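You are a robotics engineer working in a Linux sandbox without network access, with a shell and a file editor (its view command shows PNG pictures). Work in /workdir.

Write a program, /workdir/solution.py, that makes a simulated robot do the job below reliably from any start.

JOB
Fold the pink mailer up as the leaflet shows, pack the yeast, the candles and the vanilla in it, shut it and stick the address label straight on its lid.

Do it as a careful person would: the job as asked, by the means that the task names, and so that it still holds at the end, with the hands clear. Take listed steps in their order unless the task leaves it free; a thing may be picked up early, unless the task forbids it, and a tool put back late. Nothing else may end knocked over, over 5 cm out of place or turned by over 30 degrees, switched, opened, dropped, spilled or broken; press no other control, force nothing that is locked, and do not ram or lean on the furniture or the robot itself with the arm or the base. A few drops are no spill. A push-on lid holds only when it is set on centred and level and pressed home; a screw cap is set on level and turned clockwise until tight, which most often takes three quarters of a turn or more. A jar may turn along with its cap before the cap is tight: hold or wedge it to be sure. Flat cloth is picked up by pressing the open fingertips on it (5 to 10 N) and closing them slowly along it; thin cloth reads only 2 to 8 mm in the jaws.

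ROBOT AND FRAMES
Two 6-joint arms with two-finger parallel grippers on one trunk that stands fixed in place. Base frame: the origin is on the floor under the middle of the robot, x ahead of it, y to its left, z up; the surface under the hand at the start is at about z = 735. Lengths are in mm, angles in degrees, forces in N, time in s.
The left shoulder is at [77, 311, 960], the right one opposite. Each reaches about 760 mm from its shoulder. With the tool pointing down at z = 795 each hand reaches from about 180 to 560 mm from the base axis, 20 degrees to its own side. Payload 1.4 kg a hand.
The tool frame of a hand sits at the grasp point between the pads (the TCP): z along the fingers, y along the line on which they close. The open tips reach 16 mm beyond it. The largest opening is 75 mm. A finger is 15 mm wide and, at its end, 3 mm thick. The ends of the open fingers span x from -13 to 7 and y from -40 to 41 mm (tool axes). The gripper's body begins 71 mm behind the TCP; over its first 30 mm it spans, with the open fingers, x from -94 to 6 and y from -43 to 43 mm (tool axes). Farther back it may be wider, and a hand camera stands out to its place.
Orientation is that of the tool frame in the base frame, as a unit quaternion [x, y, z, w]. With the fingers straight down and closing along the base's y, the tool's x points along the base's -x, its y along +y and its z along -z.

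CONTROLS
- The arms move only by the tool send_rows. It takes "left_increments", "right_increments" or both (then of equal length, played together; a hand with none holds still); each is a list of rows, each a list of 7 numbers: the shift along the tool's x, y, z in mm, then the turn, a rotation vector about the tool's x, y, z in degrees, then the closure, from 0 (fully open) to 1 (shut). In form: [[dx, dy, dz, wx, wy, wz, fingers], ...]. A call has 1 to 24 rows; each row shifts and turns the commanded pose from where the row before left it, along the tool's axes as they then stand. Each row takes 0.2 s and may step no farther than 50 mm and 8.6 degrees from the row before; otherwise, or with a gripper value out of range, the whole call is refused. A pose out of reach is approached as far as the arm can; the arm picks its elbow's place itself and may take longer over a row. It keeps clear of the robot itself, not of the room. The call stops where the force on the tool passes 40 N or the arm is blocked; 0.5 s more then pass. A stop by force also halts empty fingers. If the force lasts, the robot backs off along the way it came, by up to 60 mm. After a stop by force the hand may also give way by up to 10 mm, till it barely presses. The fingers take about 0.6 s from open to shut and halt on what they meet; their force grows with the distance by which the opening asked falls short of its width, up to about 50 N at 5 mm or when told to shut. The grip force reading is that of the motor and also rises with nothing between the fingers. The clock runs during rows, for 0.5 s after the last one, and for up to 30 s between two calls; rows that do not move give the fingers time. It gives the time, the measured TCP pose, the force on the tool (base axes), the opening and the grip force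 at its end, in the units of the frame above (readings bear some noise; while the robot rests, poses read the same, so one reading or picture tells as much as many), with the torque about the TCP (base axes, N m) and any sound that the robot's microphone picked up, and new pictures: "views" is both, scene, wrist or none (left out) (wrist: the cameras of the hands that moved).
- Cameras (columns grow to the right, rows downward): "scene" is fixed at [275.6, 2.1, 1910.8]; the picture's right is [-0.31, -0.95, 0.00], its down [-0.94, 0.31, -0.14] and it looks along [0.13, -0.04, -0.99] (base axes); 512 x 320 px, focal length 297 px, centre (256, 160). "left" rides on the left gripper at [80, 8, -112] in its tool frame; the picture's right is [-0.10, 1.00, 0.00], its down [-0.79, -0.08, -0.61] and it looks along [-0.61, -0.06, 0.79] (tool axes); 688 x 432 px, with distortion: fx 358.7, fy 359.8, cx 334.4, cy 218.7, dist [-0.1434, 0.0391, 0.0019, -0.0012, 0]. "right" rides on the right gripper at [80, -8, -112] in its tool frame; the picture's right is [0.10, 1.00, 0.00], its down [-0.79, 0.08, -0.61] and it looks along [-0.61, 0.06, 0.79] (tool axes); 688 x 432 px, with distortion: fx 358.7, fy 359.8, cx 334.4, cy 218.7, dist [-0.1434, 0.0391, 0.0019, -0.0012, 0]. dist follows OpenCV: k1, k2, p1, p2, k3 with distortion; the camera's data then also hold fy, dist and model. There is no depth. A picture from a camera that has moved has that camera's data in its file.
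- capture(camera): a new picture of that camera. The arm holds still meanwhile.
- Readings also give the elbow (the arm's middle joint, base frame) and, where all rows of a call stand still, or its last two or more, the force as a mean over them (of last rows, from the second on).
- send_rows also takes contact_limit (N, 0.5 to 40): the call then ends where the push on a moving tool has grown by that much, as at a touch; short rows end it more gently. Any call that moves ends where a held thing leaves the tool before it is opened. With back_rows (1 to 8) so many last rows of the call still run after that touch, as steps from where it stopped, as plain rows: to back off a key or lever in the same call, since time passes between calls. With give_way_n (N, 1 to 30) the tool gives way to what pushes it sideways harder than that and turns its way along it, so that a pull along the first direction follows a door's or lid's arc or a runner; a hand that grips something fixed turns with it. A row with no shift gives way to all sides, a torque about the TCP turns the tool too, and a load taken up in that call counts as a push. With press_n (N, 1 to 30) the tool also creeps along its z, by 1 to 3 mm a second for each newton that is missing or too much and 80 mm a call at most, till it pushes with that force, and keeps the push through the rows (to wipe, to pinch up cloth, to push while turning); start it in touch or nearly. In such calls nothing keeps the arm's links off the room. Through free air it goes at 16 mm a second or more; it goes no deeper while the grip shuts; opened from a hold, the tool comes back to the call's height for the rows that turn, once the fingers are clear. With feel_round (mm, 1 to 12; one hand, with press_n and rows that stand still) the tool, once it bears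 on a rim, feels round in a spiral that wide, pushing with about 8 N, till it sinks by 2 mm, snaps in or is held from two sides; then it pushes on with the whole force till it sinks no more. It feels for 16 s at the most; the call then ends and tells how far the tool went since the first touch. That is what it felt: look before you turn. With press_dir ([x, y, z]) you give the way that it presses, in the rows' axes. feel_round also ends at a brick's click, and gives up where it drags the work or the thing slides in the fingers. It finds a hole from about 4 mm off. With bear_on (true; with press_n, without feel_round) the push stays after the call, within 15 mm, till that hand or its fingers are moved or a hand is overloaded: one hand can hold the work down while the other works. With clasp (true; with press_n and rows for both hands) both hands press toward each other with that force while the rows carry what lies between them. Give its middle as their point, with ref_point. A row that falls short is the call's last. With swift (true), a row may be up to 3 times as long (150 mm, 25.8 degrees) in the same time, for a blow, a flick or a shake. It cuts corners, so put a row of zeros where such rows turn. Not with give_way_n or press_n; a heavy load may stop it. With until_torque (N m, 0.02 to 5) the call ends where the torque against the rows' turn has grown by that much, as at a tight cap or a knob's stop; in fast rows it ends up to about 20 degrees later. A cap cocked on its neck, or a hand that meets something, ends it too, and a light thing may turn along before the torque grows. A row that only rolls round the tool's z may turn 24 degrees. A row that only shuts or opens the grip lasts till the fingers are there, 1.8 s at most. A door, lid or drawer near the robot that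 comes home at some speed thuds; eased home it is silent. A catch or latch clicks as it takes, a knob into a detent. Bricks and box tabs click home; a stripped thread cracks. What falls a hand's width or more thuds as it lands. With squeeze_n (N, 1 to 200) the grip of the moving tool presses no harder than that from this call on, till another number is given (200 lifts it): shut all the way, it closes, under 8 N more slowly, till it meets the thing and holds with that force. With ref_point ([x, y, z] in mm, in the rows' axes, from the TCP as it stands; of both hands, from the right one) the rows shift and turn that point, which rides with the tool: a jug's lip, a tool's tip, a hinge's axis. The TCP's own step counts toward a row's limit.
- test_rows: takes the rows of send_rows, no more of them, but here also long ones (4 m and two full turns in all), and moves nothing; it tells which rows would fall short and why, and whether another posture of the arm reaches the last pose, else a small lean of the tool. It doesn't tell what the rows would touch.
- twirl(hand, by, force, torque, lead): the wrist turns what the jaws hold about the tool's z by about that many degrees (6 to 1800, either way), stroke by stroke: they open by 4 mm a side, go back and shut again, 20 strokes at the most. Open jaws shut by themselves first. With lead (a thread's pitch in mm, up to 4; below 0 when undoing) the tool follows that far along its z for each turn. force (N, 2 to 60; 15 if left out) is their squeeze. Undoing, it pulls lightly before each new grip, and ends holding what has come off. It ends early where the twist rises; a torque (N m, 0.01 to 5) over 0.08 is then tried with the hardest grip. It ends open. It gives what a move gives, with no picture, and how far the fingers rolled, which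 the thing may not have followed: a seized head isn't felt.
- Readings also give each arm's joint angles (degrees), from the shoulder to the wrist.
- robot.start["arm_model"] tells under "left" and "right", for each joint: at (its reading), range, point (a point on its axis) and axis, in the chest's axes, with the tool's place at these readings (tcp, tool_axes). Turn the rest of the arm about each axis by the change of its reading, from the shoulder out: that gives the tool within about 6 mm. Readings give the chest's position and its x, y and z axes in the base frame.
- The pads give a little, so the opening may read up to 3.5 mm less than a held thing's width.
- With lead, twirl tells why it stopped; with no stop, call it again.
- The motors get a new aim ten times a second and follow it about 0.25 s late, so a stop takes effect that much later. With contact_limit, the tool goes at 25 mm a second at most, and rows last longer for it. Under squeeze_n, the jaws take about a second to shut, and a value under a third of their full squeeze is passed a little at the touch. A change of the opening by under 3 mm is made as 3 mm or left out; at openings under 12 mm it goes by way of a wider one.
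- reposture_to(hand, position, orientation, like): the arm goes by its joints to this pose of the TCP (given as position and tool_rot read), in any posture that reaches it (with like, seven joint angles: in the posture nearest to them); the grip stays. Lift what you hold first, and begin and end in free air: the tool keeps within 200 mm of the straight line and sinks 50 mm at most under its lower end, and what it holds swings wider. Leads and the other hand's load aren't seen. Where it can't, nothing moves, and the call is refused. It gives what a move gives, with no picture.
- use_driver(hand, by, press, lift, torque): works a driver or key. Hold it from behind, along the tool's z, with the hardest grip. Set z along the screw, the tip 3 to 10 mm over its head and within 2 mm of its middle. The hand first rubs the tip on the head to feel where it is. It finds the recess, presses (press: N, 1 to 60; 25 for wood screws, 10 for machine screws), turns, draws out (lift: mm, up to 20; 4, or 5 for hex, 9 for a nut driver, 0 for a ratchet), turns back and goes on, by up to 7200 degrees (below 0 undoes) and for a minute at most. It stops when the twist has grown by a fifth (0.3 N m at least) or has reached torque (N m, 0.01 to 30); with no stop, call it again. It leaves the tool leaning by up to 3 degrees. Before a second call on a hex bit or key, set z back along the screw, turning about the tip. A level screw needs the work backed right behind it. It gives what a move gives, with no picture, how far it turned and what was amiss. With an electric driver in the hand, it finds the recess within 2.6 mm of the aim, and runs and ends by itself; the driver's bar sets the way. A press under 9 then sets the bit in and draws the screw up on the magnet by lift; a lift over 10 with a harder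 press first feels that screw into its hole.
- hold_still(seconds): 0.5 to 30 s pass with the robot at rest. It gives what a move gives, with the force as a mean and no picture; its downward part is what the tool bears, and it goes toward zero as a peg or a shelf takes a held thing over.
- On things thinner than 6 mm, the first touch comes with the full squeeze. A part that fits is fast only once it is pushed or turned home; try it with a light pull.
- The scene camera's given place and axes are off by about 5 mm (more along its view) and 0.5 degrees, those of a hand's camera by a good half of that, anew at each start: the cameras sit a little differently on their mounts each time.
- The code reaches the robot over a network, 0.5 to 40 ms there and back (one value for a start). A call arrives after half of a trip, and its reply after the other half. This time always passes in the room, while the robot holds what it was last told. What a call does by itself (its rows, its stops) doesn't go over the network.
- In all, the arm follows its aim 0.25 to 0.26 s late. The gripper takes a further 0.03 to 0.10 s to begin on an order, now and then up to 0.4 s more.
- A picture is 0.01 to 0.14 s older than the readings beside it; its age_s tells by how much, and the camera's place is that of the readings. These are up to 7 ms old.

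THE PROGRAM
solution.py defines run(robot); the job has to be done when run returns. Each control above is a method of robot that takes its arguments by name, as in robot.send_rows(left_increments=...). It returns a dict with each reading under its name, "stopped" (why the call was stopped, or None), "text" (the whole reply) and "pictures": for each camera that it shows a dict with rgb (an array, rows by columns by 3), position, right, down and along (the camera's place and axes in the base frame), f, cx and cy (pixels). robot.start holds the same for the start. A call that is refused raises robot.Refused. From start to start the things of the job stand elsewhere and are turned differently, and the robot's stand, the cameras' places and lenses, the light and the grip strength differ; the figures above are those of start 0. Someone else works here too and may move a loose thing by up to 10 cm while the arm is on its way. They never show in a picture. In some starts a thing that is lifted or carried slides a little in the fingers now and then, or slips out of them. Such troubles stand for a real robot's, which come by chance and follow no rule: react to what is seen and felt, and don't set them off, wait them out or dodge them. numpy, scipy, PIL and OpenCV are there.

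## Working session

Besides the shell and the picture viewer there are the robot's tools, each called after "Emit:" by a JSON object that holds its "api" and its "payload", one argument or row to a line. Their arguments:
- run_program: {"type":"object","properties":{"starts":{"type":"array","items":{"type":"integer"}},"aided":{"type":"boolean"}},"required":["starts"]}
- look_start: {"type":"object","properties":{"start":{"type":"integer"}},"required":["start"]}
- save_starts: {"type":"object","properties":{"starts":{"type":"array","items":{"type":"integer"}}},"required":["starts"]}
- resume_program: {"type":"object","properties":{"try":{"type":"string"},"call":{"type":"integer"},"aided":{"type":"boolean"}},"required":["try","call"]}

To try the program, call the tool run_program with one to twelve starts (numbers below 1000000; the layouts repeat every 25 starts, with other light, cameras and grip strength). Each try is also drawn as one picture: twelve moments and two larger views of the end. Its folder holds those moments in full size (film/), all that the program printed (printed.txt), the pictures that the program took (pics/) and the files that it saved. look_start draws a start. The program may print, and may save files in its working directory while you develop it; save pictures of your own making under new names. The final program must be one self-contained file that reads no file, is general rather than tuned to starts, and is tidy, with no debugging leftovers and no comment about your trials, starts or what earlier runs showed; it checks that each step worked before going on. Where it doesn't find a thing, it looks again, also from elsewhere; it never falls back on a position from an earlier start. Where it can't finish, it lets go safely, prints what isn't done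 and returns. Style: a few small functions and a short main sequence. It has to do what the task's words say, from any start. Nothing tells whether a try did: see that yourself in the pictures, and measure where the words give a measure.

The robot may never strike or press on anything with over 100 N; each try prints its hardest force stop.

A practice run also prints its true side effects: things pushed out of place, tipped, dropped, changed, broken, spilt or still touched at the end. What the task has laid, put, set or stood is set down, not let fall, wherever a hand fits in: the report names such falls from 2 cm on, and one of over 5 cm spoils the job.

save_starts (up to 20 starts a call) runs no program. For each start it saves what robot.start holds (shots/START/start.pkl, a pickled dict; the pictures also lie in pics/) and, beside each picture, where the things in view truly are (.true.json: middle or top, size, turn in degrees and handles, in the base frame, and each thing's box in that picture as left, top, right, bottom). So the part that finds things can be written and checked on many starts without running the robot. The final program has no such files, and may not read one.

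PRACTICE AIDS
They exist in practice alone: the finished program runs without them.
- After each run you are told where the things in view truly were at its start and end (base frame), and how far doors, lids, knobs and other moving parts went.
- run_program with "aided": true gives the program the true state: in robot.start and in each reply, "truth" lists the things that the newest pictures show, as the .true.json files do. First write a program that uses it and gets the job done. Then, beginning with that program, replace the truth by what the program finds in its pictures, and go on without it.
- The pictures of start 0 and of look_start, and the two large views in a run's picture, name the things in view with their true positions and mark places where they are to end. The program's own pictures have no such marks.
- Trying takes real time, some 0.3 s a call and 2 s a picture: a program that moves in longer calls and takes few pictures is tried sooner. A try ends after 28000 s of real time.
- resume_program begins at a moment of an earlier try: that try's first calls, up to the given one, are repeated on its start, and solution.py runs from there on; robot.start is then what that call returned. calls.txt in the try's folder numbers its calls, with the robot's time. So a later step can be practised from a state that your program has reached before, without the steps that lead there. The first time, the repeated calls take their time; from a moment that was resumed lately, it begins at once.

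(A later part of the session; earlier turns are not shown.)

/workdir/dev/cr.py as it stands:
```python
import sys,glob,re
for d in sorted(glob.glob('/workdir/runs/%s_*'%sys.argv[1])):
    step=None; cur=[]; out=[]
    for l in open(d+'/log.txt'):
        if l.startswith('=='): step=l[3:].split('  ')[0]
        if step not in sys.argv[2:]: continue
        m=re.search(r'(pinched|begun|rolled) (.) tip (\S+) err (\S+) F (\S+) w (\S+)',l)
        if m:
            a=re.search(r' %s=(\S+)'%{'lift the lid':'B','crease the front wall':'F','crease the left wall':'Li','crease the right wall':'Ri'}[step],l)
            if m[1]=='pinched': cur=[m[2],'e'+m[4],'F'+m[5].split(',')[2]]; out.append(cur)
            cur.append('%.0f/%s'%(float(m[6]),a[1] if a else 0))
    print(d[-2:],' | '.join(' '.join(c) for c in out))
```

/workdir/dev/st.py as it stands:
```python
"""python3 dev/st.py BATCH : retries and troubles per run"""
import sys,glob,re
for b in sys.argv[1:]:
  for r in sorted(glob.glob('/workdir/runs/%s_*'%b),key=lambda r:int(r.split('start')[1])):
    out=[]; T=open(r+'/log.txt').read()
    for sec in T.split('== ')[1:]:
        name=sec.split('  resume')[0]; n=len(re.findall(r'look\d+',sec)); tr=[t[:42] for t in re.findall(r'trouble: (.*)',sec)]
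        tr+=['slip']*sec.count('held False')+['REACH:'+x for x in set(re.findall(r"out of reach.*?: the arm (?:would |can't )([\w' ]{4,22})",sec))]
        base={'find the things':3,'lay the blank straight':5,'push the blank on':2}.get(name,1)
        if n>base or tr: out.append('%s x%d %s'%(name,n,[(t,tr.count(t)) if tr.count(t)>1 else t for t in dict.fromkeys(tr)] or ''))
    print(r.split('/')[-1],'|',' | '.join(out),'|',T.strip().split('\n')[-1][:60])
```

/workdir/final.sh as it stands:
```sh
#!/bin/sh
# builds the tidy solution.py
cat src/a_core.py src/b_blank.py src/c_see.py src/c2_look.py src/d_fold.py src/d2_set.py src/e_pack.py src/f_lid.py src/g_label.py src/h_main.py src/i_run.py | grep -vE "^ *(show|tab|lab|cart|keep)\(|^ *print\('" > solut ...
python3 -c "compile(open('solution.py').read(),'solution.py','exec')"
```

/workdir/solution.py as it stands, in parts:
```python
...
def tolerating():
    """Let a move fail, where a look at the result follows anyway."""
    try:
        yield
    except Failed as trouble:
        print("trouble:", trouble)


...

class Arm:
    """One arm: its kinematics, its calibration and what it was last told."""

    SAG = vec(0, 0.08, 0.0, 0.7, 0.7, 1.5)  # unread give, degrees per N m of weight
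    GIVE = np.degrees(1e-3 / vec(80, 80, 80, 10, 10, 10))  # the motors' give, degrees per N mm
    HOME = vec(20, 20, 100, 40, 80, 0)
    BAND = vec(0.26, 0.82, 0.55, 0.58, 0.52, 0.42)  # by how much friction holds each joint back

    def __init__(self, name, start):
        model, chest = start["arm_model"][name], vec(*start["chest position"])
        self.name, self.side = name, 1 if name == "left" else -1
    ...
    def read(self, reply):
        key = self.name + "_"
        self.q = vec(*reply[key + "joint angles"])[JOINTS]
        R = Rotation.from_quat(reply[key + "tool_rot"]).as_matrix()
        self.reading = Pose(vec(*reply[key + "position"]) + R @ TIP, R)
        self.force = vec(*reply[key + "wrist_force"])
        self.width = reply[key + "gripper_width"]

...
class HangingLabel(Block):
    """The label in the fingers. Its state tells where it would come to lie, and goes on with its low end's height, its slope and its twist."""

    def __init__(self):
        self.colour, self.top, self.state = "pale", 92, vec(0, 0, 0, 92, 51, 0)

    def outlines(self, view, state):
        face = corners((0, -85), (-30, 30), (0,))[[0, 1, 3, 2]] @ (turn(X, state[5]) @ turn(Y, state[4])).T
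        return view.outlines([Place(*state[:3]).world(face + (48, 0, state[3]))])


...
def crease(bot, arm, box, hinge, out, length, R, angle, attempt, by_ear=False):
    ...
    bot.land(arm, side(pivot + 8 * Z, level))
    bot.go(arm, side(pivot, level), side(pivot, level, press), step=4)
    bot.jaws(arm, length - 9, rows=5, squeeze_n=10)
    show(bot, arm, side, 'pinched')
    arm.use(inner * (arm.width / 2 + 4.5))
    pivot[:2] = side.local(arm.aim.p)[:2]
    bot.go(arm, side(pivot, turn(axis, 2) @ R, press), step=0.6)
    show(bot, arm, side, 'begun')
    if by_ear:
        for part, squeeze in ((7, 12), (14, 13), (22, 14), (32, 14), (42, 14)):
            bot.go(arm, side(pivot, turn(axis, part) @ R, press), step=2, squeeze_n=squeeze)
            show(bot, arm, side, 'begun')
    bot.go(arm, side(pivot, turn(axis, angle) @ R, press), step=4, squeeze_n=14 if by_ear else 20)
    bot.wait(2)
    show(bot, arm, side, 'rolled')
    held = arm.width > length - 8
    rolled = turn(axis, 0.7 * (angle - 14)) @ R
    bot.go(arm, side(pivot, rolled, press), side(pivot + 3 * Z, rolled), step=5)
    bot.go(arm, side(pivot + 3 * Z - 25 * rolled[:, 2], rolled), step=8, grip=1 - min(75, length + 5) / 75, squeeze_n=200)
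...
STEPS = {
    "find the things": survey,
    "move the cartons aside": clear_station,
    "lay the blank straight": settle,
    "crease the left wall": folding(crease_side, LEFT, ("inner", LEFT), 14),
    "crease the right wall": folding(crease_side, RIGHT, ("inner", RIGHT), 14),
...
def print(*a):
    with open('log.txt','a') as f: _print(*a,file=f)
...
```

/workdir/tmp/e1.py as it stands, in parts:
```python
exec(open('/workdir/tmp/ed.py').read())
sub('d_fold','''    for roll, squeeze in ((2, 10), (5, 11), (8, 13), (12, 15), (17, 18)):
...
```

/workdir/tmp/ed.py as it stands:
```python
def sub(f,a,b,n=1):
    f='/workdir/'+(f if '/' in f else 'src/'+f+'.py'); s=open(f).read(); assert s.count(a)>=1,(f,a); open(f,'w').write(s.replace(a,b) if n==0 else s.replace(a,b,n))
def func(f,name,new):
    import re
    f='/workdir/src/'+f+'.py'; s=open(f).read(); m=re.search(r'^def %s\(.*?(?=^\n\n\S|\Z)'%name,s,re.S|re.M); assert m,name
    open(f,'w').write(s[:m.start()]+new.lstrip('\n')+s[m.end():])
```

Emit:
{"api": "run_program", "payload": {
  "starts": [46,50,52,63,70],
  "aided": true
}}

```text
start 46: the program ran to its end; ended at 491 s after 338 calls; force stops 0; side effects: none; picture: runs/095_start46/film.png
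truly, at the start (base frame, mm): pink mailer middle [421.0, -56.0, 736.0], turned -98.0 degrees; yeast middle [366.0, 287.0, 745.0], turned -111.0 degrees; pink mailer inside top [425.0, -57.0, 738.0], turned -98.0 degrees; candles middle [562.0, 166.0, 744.0], turned -168.0 degrees; vanilla middle [502.0, 378.0, 744.0], turned 163.0 degrees; address label middle [392.0, -428.0, 810.0], turned -68.0 degrees; pink mailer right front ear middle [310.0, -165.0, 736.0], turned to -0.0 degrees (shut 90.0, open 0.0); pink mailer front wall middle [326.0, -43.0, 736.0], turned to 0.0 degrees (shut 90.0, open 0.0); pink mailer right outer wall middle [403.0, -188.0, 736.0], turned to 0.0 degrees (shut 90.0, open 0.0); pink mailer right wall top middle [398.0, -225.0, 736.0], turned to 0.0 degrees (shut 90.0, open 0.0); pink mailer left front ear middle [344.0, 78.0, 736.0], turned to -0.0 degrees (shut 90.0, open 0.0); pink mailer right inner wall middle [393.0, -262.0, 736.0], turned to 0.0 degrees (shut 90.0, open 0.0); pink mailer left outer wall middle [439.0, 76.0, 736.0], turned to 0.0 degrees (shut 90.0, open 0.0); pink mailer right back ear middle [498.0, -190.0, 736.0], turned to 0.0 degrees (shut 90.0, open 0.0); pink mailer back wall middle [516.0, -69.0, 736.0], turned to -0.0 degrees (shut 90.0, open 0.0); pink mailer left wall top middle [444.0, 113.0, 736.0], turned to 0.0 degrees (shut 90.0, open 0.0)
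truly, at the end (base frame, mm): pink mailer middle [382.0, 8.0, 736.0], turned -94.0 degrees; yeast middle [556.0, 334.0, 745.0], turned -90.0 degrees; pink mailer inside top [386.0, 8.0, 738.0], turned -94.0 degrees; candles middle [443.0, 413.0, 744.0], turned -87.0 degrees; vanilla middle [467.0, 336.0, 744.0], turned 90.0 degrees; address label middle [392.0, -428.0, 810.0], turned -68.0 degrees; pink mailer right inner wall middle [366.0, -197.0, 749.0], turned to 21.9 degrees (shut 90.0, open 0.0); pink mailer left inner wall middle [397.0, 213.0, 749.0], turned to 21.0 degrees (shut 90.0, open 0.0); pink mailer right wall top middle [369.0, -162.0, 737.0], turned to -0.4 degrees (shut 90.0, open 0.0); pink mailer left front ear middle [296.0, 137.0, 737.0], turned to 1.1 degrees (shut 90.0, open 0.0); pink mailer left wall top middle [394.0, 178.0, 737.0], turned to 0.1 degrees (shut 90.0, open 0.0); pink mailer right outer wall middle [372.0, -125.0, 737.0], turned to 0.1 degrees (shut 90.0, open 0.0); pink mailer right front ear middle [278.0, -107.0, 737.0], turned to 0.4 degrees (shut 90.0, open 0.0); pink mailer left outer wall middle [392.0, 141.0, 737.0], turned to 0.0 degrees (shut 90.0, open 0.0); label feeder middle [429.0, -413.0, 772.0], turned -68.0 degrees; pink mailer right back ear middle [460.0, -121.0, 757.0], turned to 0.0 degrees (shut 90.0, open 0.0)
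truly, parts that move: pink mailer right front ear turns from 90 (shut) to 0 (open) degrees: -0 at the start, -0 to 0.4 on the way, 0.4 at the end; pink mailer front wall turns from 90 (shut) to 0 (open) degrees: 0 at the start, 0 to 0 on the way, 0 at the end; pink mailer right outer wall turns from 90 (shut) to 0 (open) degrees: 0 at the start, 0 to 0.4 on the way, 0.1 at the end; pink mailer right wall top turns from 90 (shut) to 0 (open) degrees: 0 at the start, -0.4 to 0.3 on the way, -0.4 at the end; pink mailer left front ear turns from 90 (shut) to 0 (open) degrees: -0 at the start, -0 to 1.7 on the way, 1.1 at the end; pink mailer right inner wall turns from 90 (shut) to 0 (open) degrees: 0 at the start, 0 to 45.7 on the way, 21.9 at the end; pink mailer left outer wall turns from 90 (shut) to 0 (open) degrees: 0 at the start, -1.6 to 1.8 on the way, 0 at the end; pink mailer right back ear turns from 90 (shut) to 0 (open) degrees: 0 at the start, 0 to 0 on the way, 0 at the end

start 50: the program ran to its end; ended at 497 s after 322 calls; force stops 0; side effects: none; picture: runs/095_start50/film.png
truly, at the start (base frame, mm): pink mailer middle [450.0, -136.0, 736.0], turned -52.0 degrees; yeast middle [465.0, 204.0, 745.0], turned 171.0 degrees; pink mailer inside top [454.0, -133.0, 738.0], turned -52.0 degrees; candles middle [534.0, 195.0, 744.0], turned -178.0 degrees; vanilla middle [336.0, 235.0, 744.0], turned 178.0 degrees; address label middle [385.0, -446.0, 810.0], turned -125.0 degrees; pink mailer front wall middle [375.0, -195.0, 736.0], turned to 0.0 degrees (shut 90.0, open 0.0); pink mailer left front ear middle [300.0, -97.0, 736.0], turned to -0.0 degrees (shut 90.0, open 0.0); pink mailer right front ear middle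 [451.0, -291.0, 736.0], turned to -0.0 degrees (shut 90.0, open 0.0); pink mailer left outer wall middle [369.0, -31.0, 736.0], turned to 0.0 degrees (shut 90.0, open 0.0); pink mailer right outer wall middle [532.0, -241.0, 736.0], turned to 0.0 degrees (shut 90.0, open 0.0); pink mailer left wall top middle [345.0, -1.0, 736.0], turned to 0.0 degrees (shut 90.0, open 0.0); pink mailer back wall middle [526.0, -77.0, 736.0], turned to -0.0 degrees (shut 90.0, open 0.0); pink mailer right wall top middle [555.0, -270.0, 736.0], turned to 0.0 degrees (shut 90.0, open 0.0); pink mailer left inner wall middle [322.0, 28.0, 736.0], turned to 0.0 degrees (shut 90.0, open 0.0); pink mailer left back ear middle [450.0, 19.0, 736.0], turned to 0.0 degrees (shut 90.0, open 0.0)
truly, at the end (base frame, mm): pink mailer middle [379.0, -38.0, 737.0], turned -86.0 degrees; yeast middle [526.0, 312.0, 745.0], turned -89.0 degrees; pink mailer inside top [383.0, -37.0, 738.0], turned -86.0 degrees; candles middle [634.0, 285.0, 744.0], turned -90.0 degrees; vanilla middle [430.0, 312.0, 744.0], turned -89.0 degrees; address label middle [385.0, -446.0, 810.0], turned -125.0 degrees; pink mailer left inner wall middle [366.0, 168.0, 749.0], turned to 21.2 degrees (shut 90.0, open 0.0); pink mailer right inner wall middle [393.0, -243.0, 749.0], turned to 21.8 degrees (shut 90.0, open 0.0); pink mailer left wall top middle [368.0, 133.0, 737.0], turned to 0.1 degrees (shut 90.0, open 0.0); pink mailer right wall top middle [391.0, -208.0, 737.0], turned to 0.1 degrees (shut 90.0, open 0.0); pink mailer right front ear middle [293.0, -166.0, 737.0], turned to 1.2 degrees (shut 90.0, open 0.0); pink mailer left front ear middle [277.0, 78.0, 737.0], turned to 0.2 degrees (shut 90.0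, open 0.0); pink mailer left outer wall middle [371.0, 95.0, 737.0], turned to 0.3 degrees (shut 90.0, open 0.0); pink mailer right outer wall middle [388.0, -170.0, 737.0], turned to 0.0 degrees (shut 90.0, open 0.0); label feeder middle [418.0, -470.0, 772.0], turned -125.0 degrees; pink mailer left back ear middle [457.0, 90.0, 759.0], turned to 0.0 degrees (shut 90.0, open 0.0)
truly, parts that move: pink mailer front wall turns from 90 (shut) to 0 (open) degrees: 0 at the start, 0 to 0 on the way, 0 at the end; pink mailer left front ear turns from 90 (shut) to 0 (open) degrees: -0 at the start, -0 to 0.2 on the way, 0.2 at the end; pink mailer right front ear turns from 90 (shut) to 0 (open) degrees: -0 at the start, -0 to 1.2 on the way, 1.2 at the end; pink mailer left outer wall turns from 90 (shut) to 0 (open) degrees: 0 at the start, -0.1 to 0.5 on the way, 0.3 at the end; pink mailer right outer wall turns from 90 (shut) to 0 (open) degrees: 0 at the start, -1.1 to 1.1 on the way, 0 at the end; pink mailer left wall top turns from 90 (shut) to 0 (open) degrees: 0 at the start, 0 to 0.2 on the way, 0.1 at the end; pink mailer back wall turns from 90 (shut) to 0 (open) degrees: -0 at the start, -0 to 91.5 on the way, 43.6 at the end; pink mailer right wall top turns from 90 (shut) to 0 (open) degrees: 0 at the start, -0.1 to 0.5 on the way, 0.1 at the end

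start 52: the program ran to its end; ended at 535 s after 351 calls; force stops 0; side effects: none; picture: runs/095_start52/film.png
truly, at the start (base frame, mm): pink mailer middle [309.0, -169.0, 736.0], turned -77.0 degrees; yeast middle [358.0, 117.0, 745.0], turned 114.0 degrees; pink mailer inside top [313.0, -168.0, 738.0], turned -77.0 degrees; candles middle [503.0, 75.0, 744.0], turned 116.0 degrees; vanilla middle [468.0, 225.0, 744.0], turned -129.0 degrees; address label middle [524.0, -518.0, 810.0], turned -114.0 degrees; pink mailer right outer wall middle [339.0, -298.0, 736.0], turned to 0.0 degrees (shut 90.0, open 0.0); pink mailer right wall top middle [348.0, -335.0, 736.0], turned to 0.0 degrees (shut 90.0, open 0.0); pink mailer right back ear middle [429.0, -267.0, 736.0], turned to 0.0 degrees (shut 90.0, open 0.0); pink mailer right front ear middle [245.0, -310.0, 736.0], turned to -0.0 degrees (shut 90.0, open 0.0); pink mailer right inner wall middle [356.0, -372.0, 736.0], turned to 0.0 degrees (shut 90.0, open 0.0); pink mailer back wall middle [403.0, -147.0, 736.0], turned to -0.0 degrees (shut 90.0, open 0.0); pink mailer front wall middle [216.0, -190.0, 736.0], turned to 0.0 degrees (shut 90.0, open 0.0); pink mailer left inner wall middle [263.0, 34.0, 736.0], turned to 0.0 degrees (shut 90.0, open 0.0); pink mailer left wall top middle [271.0, -2.0, 736.0], turned to 0.0 degrees (shut 90.0, open 0.0); pink mailer left outer wall middle [279.0, -39.0, 736.0], turned to 0.0 degrees (shut 90.0, open 0.0)
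truly, at the end (base frame, mm): pink mailer middle [354.0, -45.0, 737.0], turned -86.0 degrees; yeast middle [496.0, 283.0, 745.0], turned 91.0 degrees; pink mailer inside top [358.0, -45.0, 738.0], turned -86.0 degrees; candles middle [603.0, 281.0, 744.0], turned 90.0 degrees; vanilla middle [401.0, 282.0, 744.0], turned -89.0 degrees; address label middle [524.0, -518.0, 810.0], turned -114.0 degrees; pink mailer left inner wall middle [340.0, 160.0, 749.0], turned to 21.2 degrees (shut 90.0, open 0.0); pink mailer right inner wall middle [368.0, -250.0, 749.0], turned to 21.6 degrees (shut 90.0, open 0.0); pink mailer left wall top middle [343.0, 125.0, 737.0], turned to 0.2 degrees (shut 90.0, open 0.0); pink mailer right wall top middle [365.0, -216.0, 737.0], turned to 0.2 degrees (shut 90.0, open 0.0); pink mailer right front ear middle [268.0, -174.0, 737.0], turned to 0.2 degrees (shut 90.0, open 0.0); pink mailer left outer wall middle [345.0, 88.0, 737.0], turned to 0.1 degrees (shut 90.0, open 0.0); pink mailer left front ear middle [252.0, 71.0, 737.0], turned to 0.1 degrees (shut 90.0, open 0.0); pink mailer right outer wall middle [363.0, -178.0, 737.0], turned to 0.0 degrees (shut 90.0, open 0.0); pink mailer left back ear middle [431.0, 83.0, 760.0], turned to -0.0 degrees (shut 90.0, open 0.0); pink mailer right back ear middle [448.0, -162.0, 759.0], turned to -0.4 degrees (shut 90.0, open 0.0)
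truly, parts that move: pink mailer right outer wall turns from 90 (shut) to 0 (open) degrees: 0 at the start, -0.7 to 0.1 on the way, 0 at the end; pink mailer right wall top turns from 90 (shut) to 0 (open) degrees: 0 at the start, 0 to 0.2 on the way, 0.2 at the end; pink mailer right back ear turns from 90 (shut) to 0 (open) degrees: 0 at the start, -0.5 to 11.3 on the way, -0.4 at the end; pink mailer right front ear turns from 90 (shut) to 0 (open) degrees: -0 at the start, -0 to 0.3 on the way, 0.2 at the end; pink mailer right inner wall turns from 90 (shut) to 0 (open) degrees: 0 at the start, -0.1 to 45.1 on the way, 21.6 at the end; pink mailer back wall turns from 90 (shut) to 0 (open) degrees: -0 at the start, -0 to 92.2 on the way, 43.9 at the end; pink mailer front wall turns from 90 (shut) to 0 (open) degrees: 0 at the start, 0 to 0.1 on the way, 0.1 at the end; pink mailer left inner wall turns from 90 (shut) to 0 (open) degrees: 0 at the start, 0 to 44.1 on the way, 21.2 at the end

start 63: the program ran to its end; ended at 554 s after 353 calls; force stops 0; side effects: none; picture: runs/095_start63/film.png
truly, at the start (base frame, mm): pink mailer middle [372.0, -216.0, 736.0], turned -63.0 degrees; yeast middle [324.0, 123.0, 745.0], turned 178.0 degrees; pink mailer inside top [376.0, -214.0, 738.0], turned -63.0 degrees; candles middle [503.0, 85.0, 744.0], turned 140.0 degrees; vanilla middle [411.0, 217.0, 744.0], turned 141.0 degrees; address label middle [526.0, -568.0, 810.0], turned -94.0 degrees; pink mailer left inner wall middle [277.0, -30.0, 736.0], turned to 0.0 degrees (shut 90.0, open 0.0); pink mailer left wall top middle [294.0, -63.0, 736.0], turned to 0.0 degrees (shut 90.0, open 0.0); pink mailer left outer wall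 middle [312.0, -97.0, 736.0], turned to 0.0 degrees (shut 90.0, open 0.0); pink mailer left back ear middle [401.0, -63.0, 736.0], turned to 0.0 degrees (shut 90.0, open 0.0); pink mailer left front ear middle [232.0, -150.0, 736.0], turned to -0.0 degrees (shut 90.0, open 0.0); pink mailer front wall middle [287.0, -259.0, 736.0], turned to 0.0 degrees (shut 90.0, open 0.0); pink mailer left lid wing middle [491.0, -28.0, 736.0], turned to 0.0 degrees (shut 90.0, open 0.0); pink mailer right front ear middle [344.0, -368.0, 736.0], turned to -0.0 degrees (shut 90.0, open 0.0); pink mailer right outer wall middle [433.0, -334.0, 736.0], turned to 0.0 degrees (shut 90.0, open 0.0); pink mailer back wall middle [458.0, -172.0, 736.0], turned to -0.0 degrees (shut 90.0, open 0.0)
truly, at the end (base frame, mm): pink mailer middle [361.0, -43.0, 737.0], turned -84.0 degrees; yeast middle [509.0, 282.0, 745.0], turned -89.0 degrees; pink mailer inside top [365.0, -43.0, 738.0], turned -84.0 degrees; candles middle [615.0, 282.0, 744.0], turned 90.0 degrees; vanilla middle [409.0, 283.0, 744.0], turned 90.0 degrees; address label middle [526.0, -568.0, 810.0], turned -94.0 degrees; pink mailer left inner wall middle [340.0, 162.0, 749.0], turned to 21.4 degrees (shut 90.0, open 0.0); pink mailer right inner wall middle [382.0, -248.0, 749.0], turned to 21.2 degrees (shut 90.0, open 0.0); pink mailer left wall top middle [344.0, 127.0, 737.0], turned to 0.1 degrees (shut 90.0, open 0.0); pink mailer right wall top middle [378.0, -213.0, 737.0], turned to 0.0 degrees (shut 90.0, open 0.0); pink mailer right front ear middle [279.0, -175.0, 737.0], turned to 0.3 degrees (shut 90.0, open 0.0); pink mailer left outer wall middle [347.0, 89.0, 737.0], turned to 0.1 degrees (shut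 90.0, open 0.0); pink mailer left front ear middle [254.0, 69.0, 737.0], turned to 0.1 degrees (shut 90.0, open 0.0); pink mailer right outer wall middle [374.0, -175.0, 737.0], turned to 0.0 degrees (shut 90.0, open 0.0); pink mailer left back ear middle [433.0, 88.0, 760.0], turned to 0.0 degrees (shut 90.0, open 0.0); pink mailer left lid wing middle [502.0, 85.0, 827.0], turned to -0.1 degrees (shut 90.0, open 0.0)
truly, parts that move: pink mailer left inner wall turns from 90 (shut) to 0 (open) degrees: 0 at the start, 0 to 44.5 on the way, 21.4 at the end; pink mailer left wall top turns from 90 (shut) to 0 (open) degrees: 0 at the start, 0 to 0.1 on the way, 0.1 at the end; pink mailer left outer wall turns from 90 (shut) to 0 (open) degrees: 0 at the start, -0.1 to 0.2 on the way, 0.1 at the end; pink mailer left back ear turns from 90 (shut) to 0 (open) degrees: 0 at the start, 0 to 0 on the way, 0 at the end; pink mailer left front ear turns from 90 (shut) to 0 (open) degrees: -0 at the start, -0 to 0.1 on the way, 0.1 at the end; pink mailer front wall turns from 90 (shut) to 0 (open) degrees: 0 at the start, 0 to 0.2 on the way, 0.2 at the end; pink mailer left lid wing turns from 90 (shut) to 0 (open) degrees: 0 at the start, -0.1 to 0 on the way, -0.1 at the end; pink mailer right front ear turns from 90 (shut) to 0 (open) degrees: -0 at the start, -0 to 0.4 on the way, 0.3 at the end

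start 70: the program ran to its end; ended at 486 s after 317 calls; force stops 0; side effects: none; picture: runs/095_start70/film.png
truly, at the start (base frame, mm): pink mailer middle [342.0, -192.0, 736.0], turned -112.0 degrees; yeast middle [298.0, 50.0, 745.0], turned -136.0 degrees; pink mailer inside top [346.0, -194.0, 738.0], turned -112.0 degrees; candles middle [451.0, 266.0, 744.0], turned 44.0 degrees; vanilla middle [283.0, 217.0, 744.0], turned 24.0 degrees; address label middle [473.0, -581.0, 810.0], turned -92.0 degrees; pink mailer left front ear middle [300.0, -43.0, 736.0], turned to -0.0 degrees (shut 90.0, open 0.0); pink mailer right outer wall middle [293.0, -316.0, 736.0], turned to 0.0 degrees (shut 90.0, open 0.0); pink mailer front wall middle [253.0, -157.0, 736.0], turned to 0.0 degrees (shut 90.0, open 0.0); pink mailer back wall middle [431.0, -228.0, 736.0], turned to -0.0 degrees (shut 90.0, open 0.0); pink mailer right front ear middle [209.0, -271.0, 736.0], turned to -0.0 degrees (shut 90.0, open 0.0); pink mailer right back ear middle [384.0, -341.0, 736.0], turned to 0.0 degrees (shut 90.0, open 0.0); pink mailer right wall top middle [279.0, -351.0, 736.0], turned to 0.0 degrees (shut 90.0, open 0.0); pink mailer left wall top middle [406.0, -34.0, 736.0], turned to 0.0 degrees (shut 90.0, open 0.0); pink mailer left inner wall middle [420.0, 1.0, 736.0], turned to 0.0 degrees (shut 90.0, open 0.0); pink mailer left outer wall middle [392.0, -69.0, 736.0], turned to 0.0 degrees (shut 90.0, open 0.0)
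truly, at the end (base frame, mm): pink mailer middle [359.0, -48.0, 737.0], turned -86.0 degrees; yeast middle [603.0, 276.0, 745.0], turned -90.0 degrees; pink mailer inside top [363.0, -47.0, 738.0], turned -86.0 degrees; candles middle [408.0, 279.0, 744.0], turned 90.0 degrees; vanilla middle [517.0, 276.0, 744.0], turned 90.0 degrees; address label middle [473.0, -581.0, 810.0], turned -92.0 degrees; pink mailer left inner wall middle [345.0, 158.0, 749.0], turned to 21.7 degrees (shut 90.0, open 0.0); pink mailer right inner wall middle [372.0, -253.0, 749.0], turned to 21.6 degrees (shut 90.0, open 0.0); pink mailer left wall top middle [348.0, 123.0, 737.0], turned to -0.2 degrees (shut 90.0, open 0.0); pink mailer right wall top middle [369.0, -218.0, 737.0], turned to 0.2 degrees (shut 90.0, open 0.0); pink mailer right front ear middle [272.0, -176.0, 737.0], turned to 0.2 degrees (shut 90.0, open 0.0); pink mailer left outer wall middle [350.0, 85.0, 737.0], turned to 0.1 degrees (shut 90.0, open 0.0); pink mailer left front ear middle [256.0, 69.0, 737.0], turned to 0.2 degrees (shut 90.0, open 0.0); pink mailer right outer wall middle [367.0, -180.0, 737.0], turned to 0.0 degrees (shut 90.0, open 0.0); pink mailer left back ear middle [436.0, 80.0, 760.0], turned to 0.0 degrees (shut 90.0, open 0.0); pink mailer left lid wing middle [505.0, 75.0, 827.0], turned to 0.0 degrees (shut 90.0, open 0.0)
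truly, parts that move: pink mailer left front ear turns from 90 (shut) to 0 (open) degrees: -0 at the start, -0 to 0.2 on the way, 0.2 at the end; pink mailer right outer wall turns from 90 (shut) to 0 (open) degrees: 0 at the start, -1.6 to 0.2 on the way, 0 at the end; pink mailer front wall turns from 90 (shut) to 0 (open) degrees: 0 at the start, 0 to 0.1 on the way, 0.1 at the end; pink mailer back wall turns from 90 (shut) to 0 (open) degrees: -0 at the start, -0 to 93.1 on the way, 44.3 at the end; pink mailer right front ear turns from 90 (shut) to 0 (open) degrees: -0 at the start, -0 to 0.2 on the way, 0.2 at the end; pink mailer right back ear turns from 90 (shut) to 0 (open) degrees: 0 at the start, -0.2 to 11.2 on the way, -0.2 at the end; pink mailer right wall top turns from 90 (shut) to 0 (open) degrees: 0 at the start, -0.3 to 0.2 on the way, 0.2 at the end; pink mailer left wall top turns from 90 (shut) to 0 (open) degrees: 0 at the start, -0.2 to 0.3 on the way, -0.2 at the end
```

```bash
cd /workdir && python3 dev/cr.py 095 'lift the lid'; python3 dev/st.py 095
```

```text
46 l e-0,1,-2 F23 71/0 71/4 71/8 70/14 69/22 65/32 62/40 62/49
50 r e-5,2,3 F28 67/0 67/4 67/9 67/15 66/23 62/32 62/42 62/52
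52 r e-4,0,3 F28 65/0 65/4 64/8 57/0 56/0 56/0 56/0 56/0 | r e-6,1,3 F28 65/0 65/3 65/8 65/14 64/21 62/30 62/40 61/51
63 r e-2,2,-1 F26 65/0 65/4 65/8 65/14 64/21 56/3 56/3 56/3 | r e-4,0,-1 F25 64/3 64/6 63/10 62/17 62/25 62/34 62/44 62/54
70 r e-4,1,4 F29 65/0 65/4 65/8 65/14 62/21 62/31 61/41 61/51
095_start46 |  | END t=491 M392,12 y-4 t0 Li=21 Ri=22
095_start50 |  | END t=497 M391,-47 y5 t0 Li=21 Ri=22
095_start52 | lift the lid x2 ['the back wall slipped out of the fingers', 'slip'] | END t=535 M359,-40 y4 t0 Li=21 Ri=22
095_start63 | lift the lid x2 ['the back wall slipped out of the fingers', 'slip'] | END t=554 M366,-48 y7 t0 Li=21 Ri=21
095_start70 |  | END t=486 M366,-41 y4 t0 Li=22 Ri=22
```

```bash
cd /workdir && python3 - <<'E'
exec(open('tmp/ed.py').read())
sub('d_fold','''    if by_ear:
        for part, squeeze in ((7, 12), (14, 13), (22, 14), (32, 14), (42, 14)):
''','''    if by_ear:  # a harder squeeze would drag the pressing finger over the ear
        for part, squeeze in ((7, 12), (14, 13), (22, 14), (32, 14), (42, 14)):
''')
sub('a_core','''        print("trouble:", trouble)''','''        print(f"A move failed ({trouble}); going on.")''')
E
cat dev/st.py; sh final.sh; wc solution.py; python3 - <<'E'
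import ast,re,collections
src=open('/workdir/solution.py').read()
t=ast.parse(src)
names=collections.Counter(re.findall(r'\w+',src))
for n in ast.walk(t):
    if isinstance(n,(ast.FunctionDef,ast.ClassDef)) and names[n.name]<2 and not n.name.startswith('__'): print('unused def',n.name)
    if isinstance(n,ast.Attribute) and isinstance(n.ctx,ast.Store):
        if not any(isinstance(m,ast.Attribute) and isinstance(m.ctx,ast.Load) and m.attr==n.attr for m in ast.walk(t)): print('unused attr',n.attr)
for n in t.body:
    if isinstance(n,ast.Assign):
        for m in ast.walk(n.targets[0]):
            if isinstance(m,ast.Name) and names[m.id]<2: print('unused global',m.id)
    if isinstance(n,(ast.Import,ast.ImportFrom)):
        for a in n.names:
            if names[a.asname or a.name]<2: print('unused import',a.name)
for f in ast.walk(t):
    if isinstance(f,ast.FunctionDef):
        st={m.id for m in ast.walk(f) if isinstance(m,ast.Name) and isinstance(m.ctx,ast.Store)}|{a.arg for a in f.args.args}
        ld={m.id for m in ast.walk(f) if isinstance(m,ast.Name) and isinstance(m.ctx,ast.Load)}
        u=st-ld-{'_','self'}
        if u: print(f.name,u)
import builtins
defined={m.id for m in ast.walk(t) if isinstance(m,ast.Name) and isinstance(m.ctx,ast.Store)}|{a.arg for a in ast.walk(t) if isinstance(a,ast.arg)}|{n.name for n in ast.walk(t) if isinstance(n,(ast.FunctionDef,ast.ClassDef,ast.ExceptHandler))}|{a.asname or a.name for a in ast.walk(t) if isinstance(a,ast.alias)}|set(dir(builtins))
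print({m.id for m in ast.walk(t) if isinstance(m,ast.Name)}-defined)
print(max(map(len,src.split('\n'))), sum(len(l)>140 for l in src.split('\n')))
E
grep -n "print(" solution.py
```

```text
"""python3 dev/st.py BATCH : retries and troubles per run"""
import sys,glob,re
for b in sys.argv[1:]:
  for r in sorted(glob.glob('/workdir/runs/%s_*'%b),key=lambda r:int(r.split('start')[1])):
    out=[]; T=open(r+'/log.txt').read()
    for sec in T.split('== ')[1:]:
        name=sec.split('  resume')[0]; n=len(re.findall(r'look\d+',sec)); tr=[t[:42] for t in re.findall(r'trouble: (.*)',sec)]
        tr+=['slip']*sec.count('held False')+['REACH:'+x for x in set(re.findall(r"out of reach.*?: the arm (?:would |can't )([\w' ]{4,22})",sec))]
        base={'find the things':3,'lay the blank straight':5,'push the blank on':2}.get(name,1)
        if n>base or tr: out.append('%s x%d %s'%(name,n,[(t,tr.count(t)) if tr.count(t)>1 else t for t in dict.fromkeys(tr)] or ''))
    print(r.split('/')[-1],'|',' | '.join(out),'|',T.strip().split('\n')[-1][:60])
 1760 10717 78799 solution.py
unused def run
unused attr force
crease_side {'helper'}
crease_front {'helper'}
raise_front {'attempt'}
raise_back {'attempt'}
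lock_side {'attempt'}
turn_flap {'attempt'}
turn_wing {'attempt'}
shut {'helper'}
set()
150 11
35:        print(f"A move failed ({trouble}); going on.")
574:    def footprint(self, state):
602:    def footprint(self, state):
1077:        others = [other.footprint(other.state) for other in (self.box, self.feeder, *self.cartons.values()) if other is not thing]
1078:        return cdist(thing.footprint(state), np.vstack(others)).min()
1122:    table.station = vec(x, np.clip(table.feeder.footprint(table.feeder.state)[:, 1].max() + 350, *(bot.origin[1] + vec(-42, 25))), 0)
1131:        xs = box.footprint(state)[:, 0]
1297:        clear = min(carton.footprint(carton.state)[:, 1].min() - 290, carton.place.world(-190 * X)[1] - 215) > table.station[1]
1753:            print(f"Stopped: {trouble}. Not done: {', '.join(list(STEPS)[done:])}.")
1756:        print("The mailer is folded, packed, shut and labelled.")
```

```bash
cd /workdir && python3 - <<'E'
import re
def pre(f,t):
    s=open('src/%s.py'%f).read(); open('src/%s.py'%f,'w').write(t+s)
pre('a_core','''"""Fold the pink mailer, pack the three cartons into it, shut it and stick the label on its lid.

Lengths are in mm, angles in degrees and forces in N. The mailer's frame has its origin under the middle of its
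base, with x toward the lid and y to the left. The steps are listed in STEPS, at the end of the file.
"""

''')
for f,t in (('b_blank','The blank'),('c_see','Finding things in pictures'),('c2_look','Looking, and calibrating the arms'),('d_fold','Folding the walls'),('d2_set','Laying the table out'),('e_pack','The cartons'),('f_lid','The lid'),('g_label','The label'),('h_main','The steps')):
    pre(f,'\n\n# ---- %s ----\n'%t)
exec(open('tmp/ed.py').read())
sub('a_core','\n\nclass Arm:','\n\n# ---- Moving the arms ----\n\n\nclass Arm:')
s=open('dev/st.py').read().replace("r'trouble: (.*)'","r'(?:trouble: |A move failed \\()(.*)'"); open('dev/st.py','w').write(s)
s=open('final.sh').read().replace("""|^ *print\\('" """,'''|^ *print\\('|self.force = " '''); open('final.sh','w').write(s)
E
cat final.sh; sh final.sh; grep -n "force" solution.py | head; sed -n 1,45p solution.py; grep -n -B3 -A3 "# ----" solution.py | head -40; cp -r src src_096; cp solution.py tmp/final_096.py
```

```text
#!/bin/sh
# builds the tidy solution.py
cat src/a_core.py src/b_blank.py src/c_see.py src/c2_look.py src/d_fold.py src/d2_set.py src/e_pack.py src/f_lid.py src/g_label.py src/h_main.py src/i_run.py | grep -vE "^ *(show|tab|lab|cart|keep)\(|^ *print\('|self.force = " > solution.py
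python3 -c "compile(open('solution.py').read(),'solution.py','exec')"
3:Lengths are in mm, angles in degrees and forces in N. The mailer's frame has its origin under the middle of its
27:# Where the fingertips are, the tool's axes, and the force that the tips exert.
856:def hold(bot, arm, box, spot, R, force=20, height=130):
862:    bot.go(arm, side(at, R), side(at, R, -force * Z), step=5)
1188:def drag(bot, table, thing, spots, path, force):
1201:            hold(bot, arm, side, side.local(points[0]), R, force, height=55)
1632:    hold(bot, helper, box.place, (0, 135, CARD), hand(90, 0, 35), force=15)
"""Fold the pink mailer, pack the three cartons into it, shut it and stick the label on its lid.

Lengths are in mm, angles in degrees and forces in N. The mailer's frame has its origin under the middle of its
base, with x toward the lid and y to the left. The steps are listed in STEPS, at the end of the file.
"""

import math
import re
from collections import namedtuple
from contextlib import contextmanager
from functools import lru_cache

import cv2
import numpy as np
from scipy.ndimage import map_coordinates
from scipy.spatial.distance import cdist
from scipy.spatial.transform import Rotation

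TABLE = 735.0
CARD = 3.0
X, Y, Z = np.eye(3)
JOINTS = [0, 1, 3, 4, 5, 6]
TIP = np.array([2.0, 0.0, 16.0])  # between the fingertips, from the TCP
CAMERA = np.array([82.0, 0.0, -132.0])  # the middle of a hand's camera, from TIP
ADRIFT = 32  # rows that fall short by more than this in all end a move

# Where the fingertips are, the tool's axes, and the force that the tips exert.
Pose = namedtuple("Pose", "p R f", defaults=[np.zeros(3)])


class Failed(Exception):
    """A step that could not be done."""


@contextmanager
def tolerating():
    """Let a move fail, where a look at the result follows anyway."""
    try:
        yield
    except Failed as trouble:
        print(f"A move failed ({trouble}); going on.")


def first(items):
    """The first of these that is not None, if any."""
95-    return [Pose(a.p + (b.p - a.p) * s, rot(w * s) @ a.R, a.f + (b.f - a.f) * s) for s in np.arange(1, n + 1) / n]
96-
97-
98:# ---- Moving the arms ----
99-
100-
101-class Arm:
--
404-        return Pose(self.world(p), self.axes @ R * vec(1, self.side, 1), self.axes @ f)
405-
406-
407:# ---- The blank ----
408-
409-
410-def mirrored(points):
--
459-    return np.vstack(points) * (X + Y)
460-
461-
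462:# ---- Finding things in pictures ----
463-
464-
465-def corners(xs, ys, zs):
--
702-    return share
703-
704-
705:# ---- Looking, and calibrating the arms ----
706-
707-
708-SIGHT = unit((-0.37, 0, 0.93))  # a hand camera's line of sight just over the fingertips, in tool axes
--
850-    raise Failed("the mailer is not to be seen as it should be")
851-
852-
853:# ---- Folding the walls ----
854-
855-
856-def hold(bot, arm, box, spot, R, force=20, height=130):
--
```

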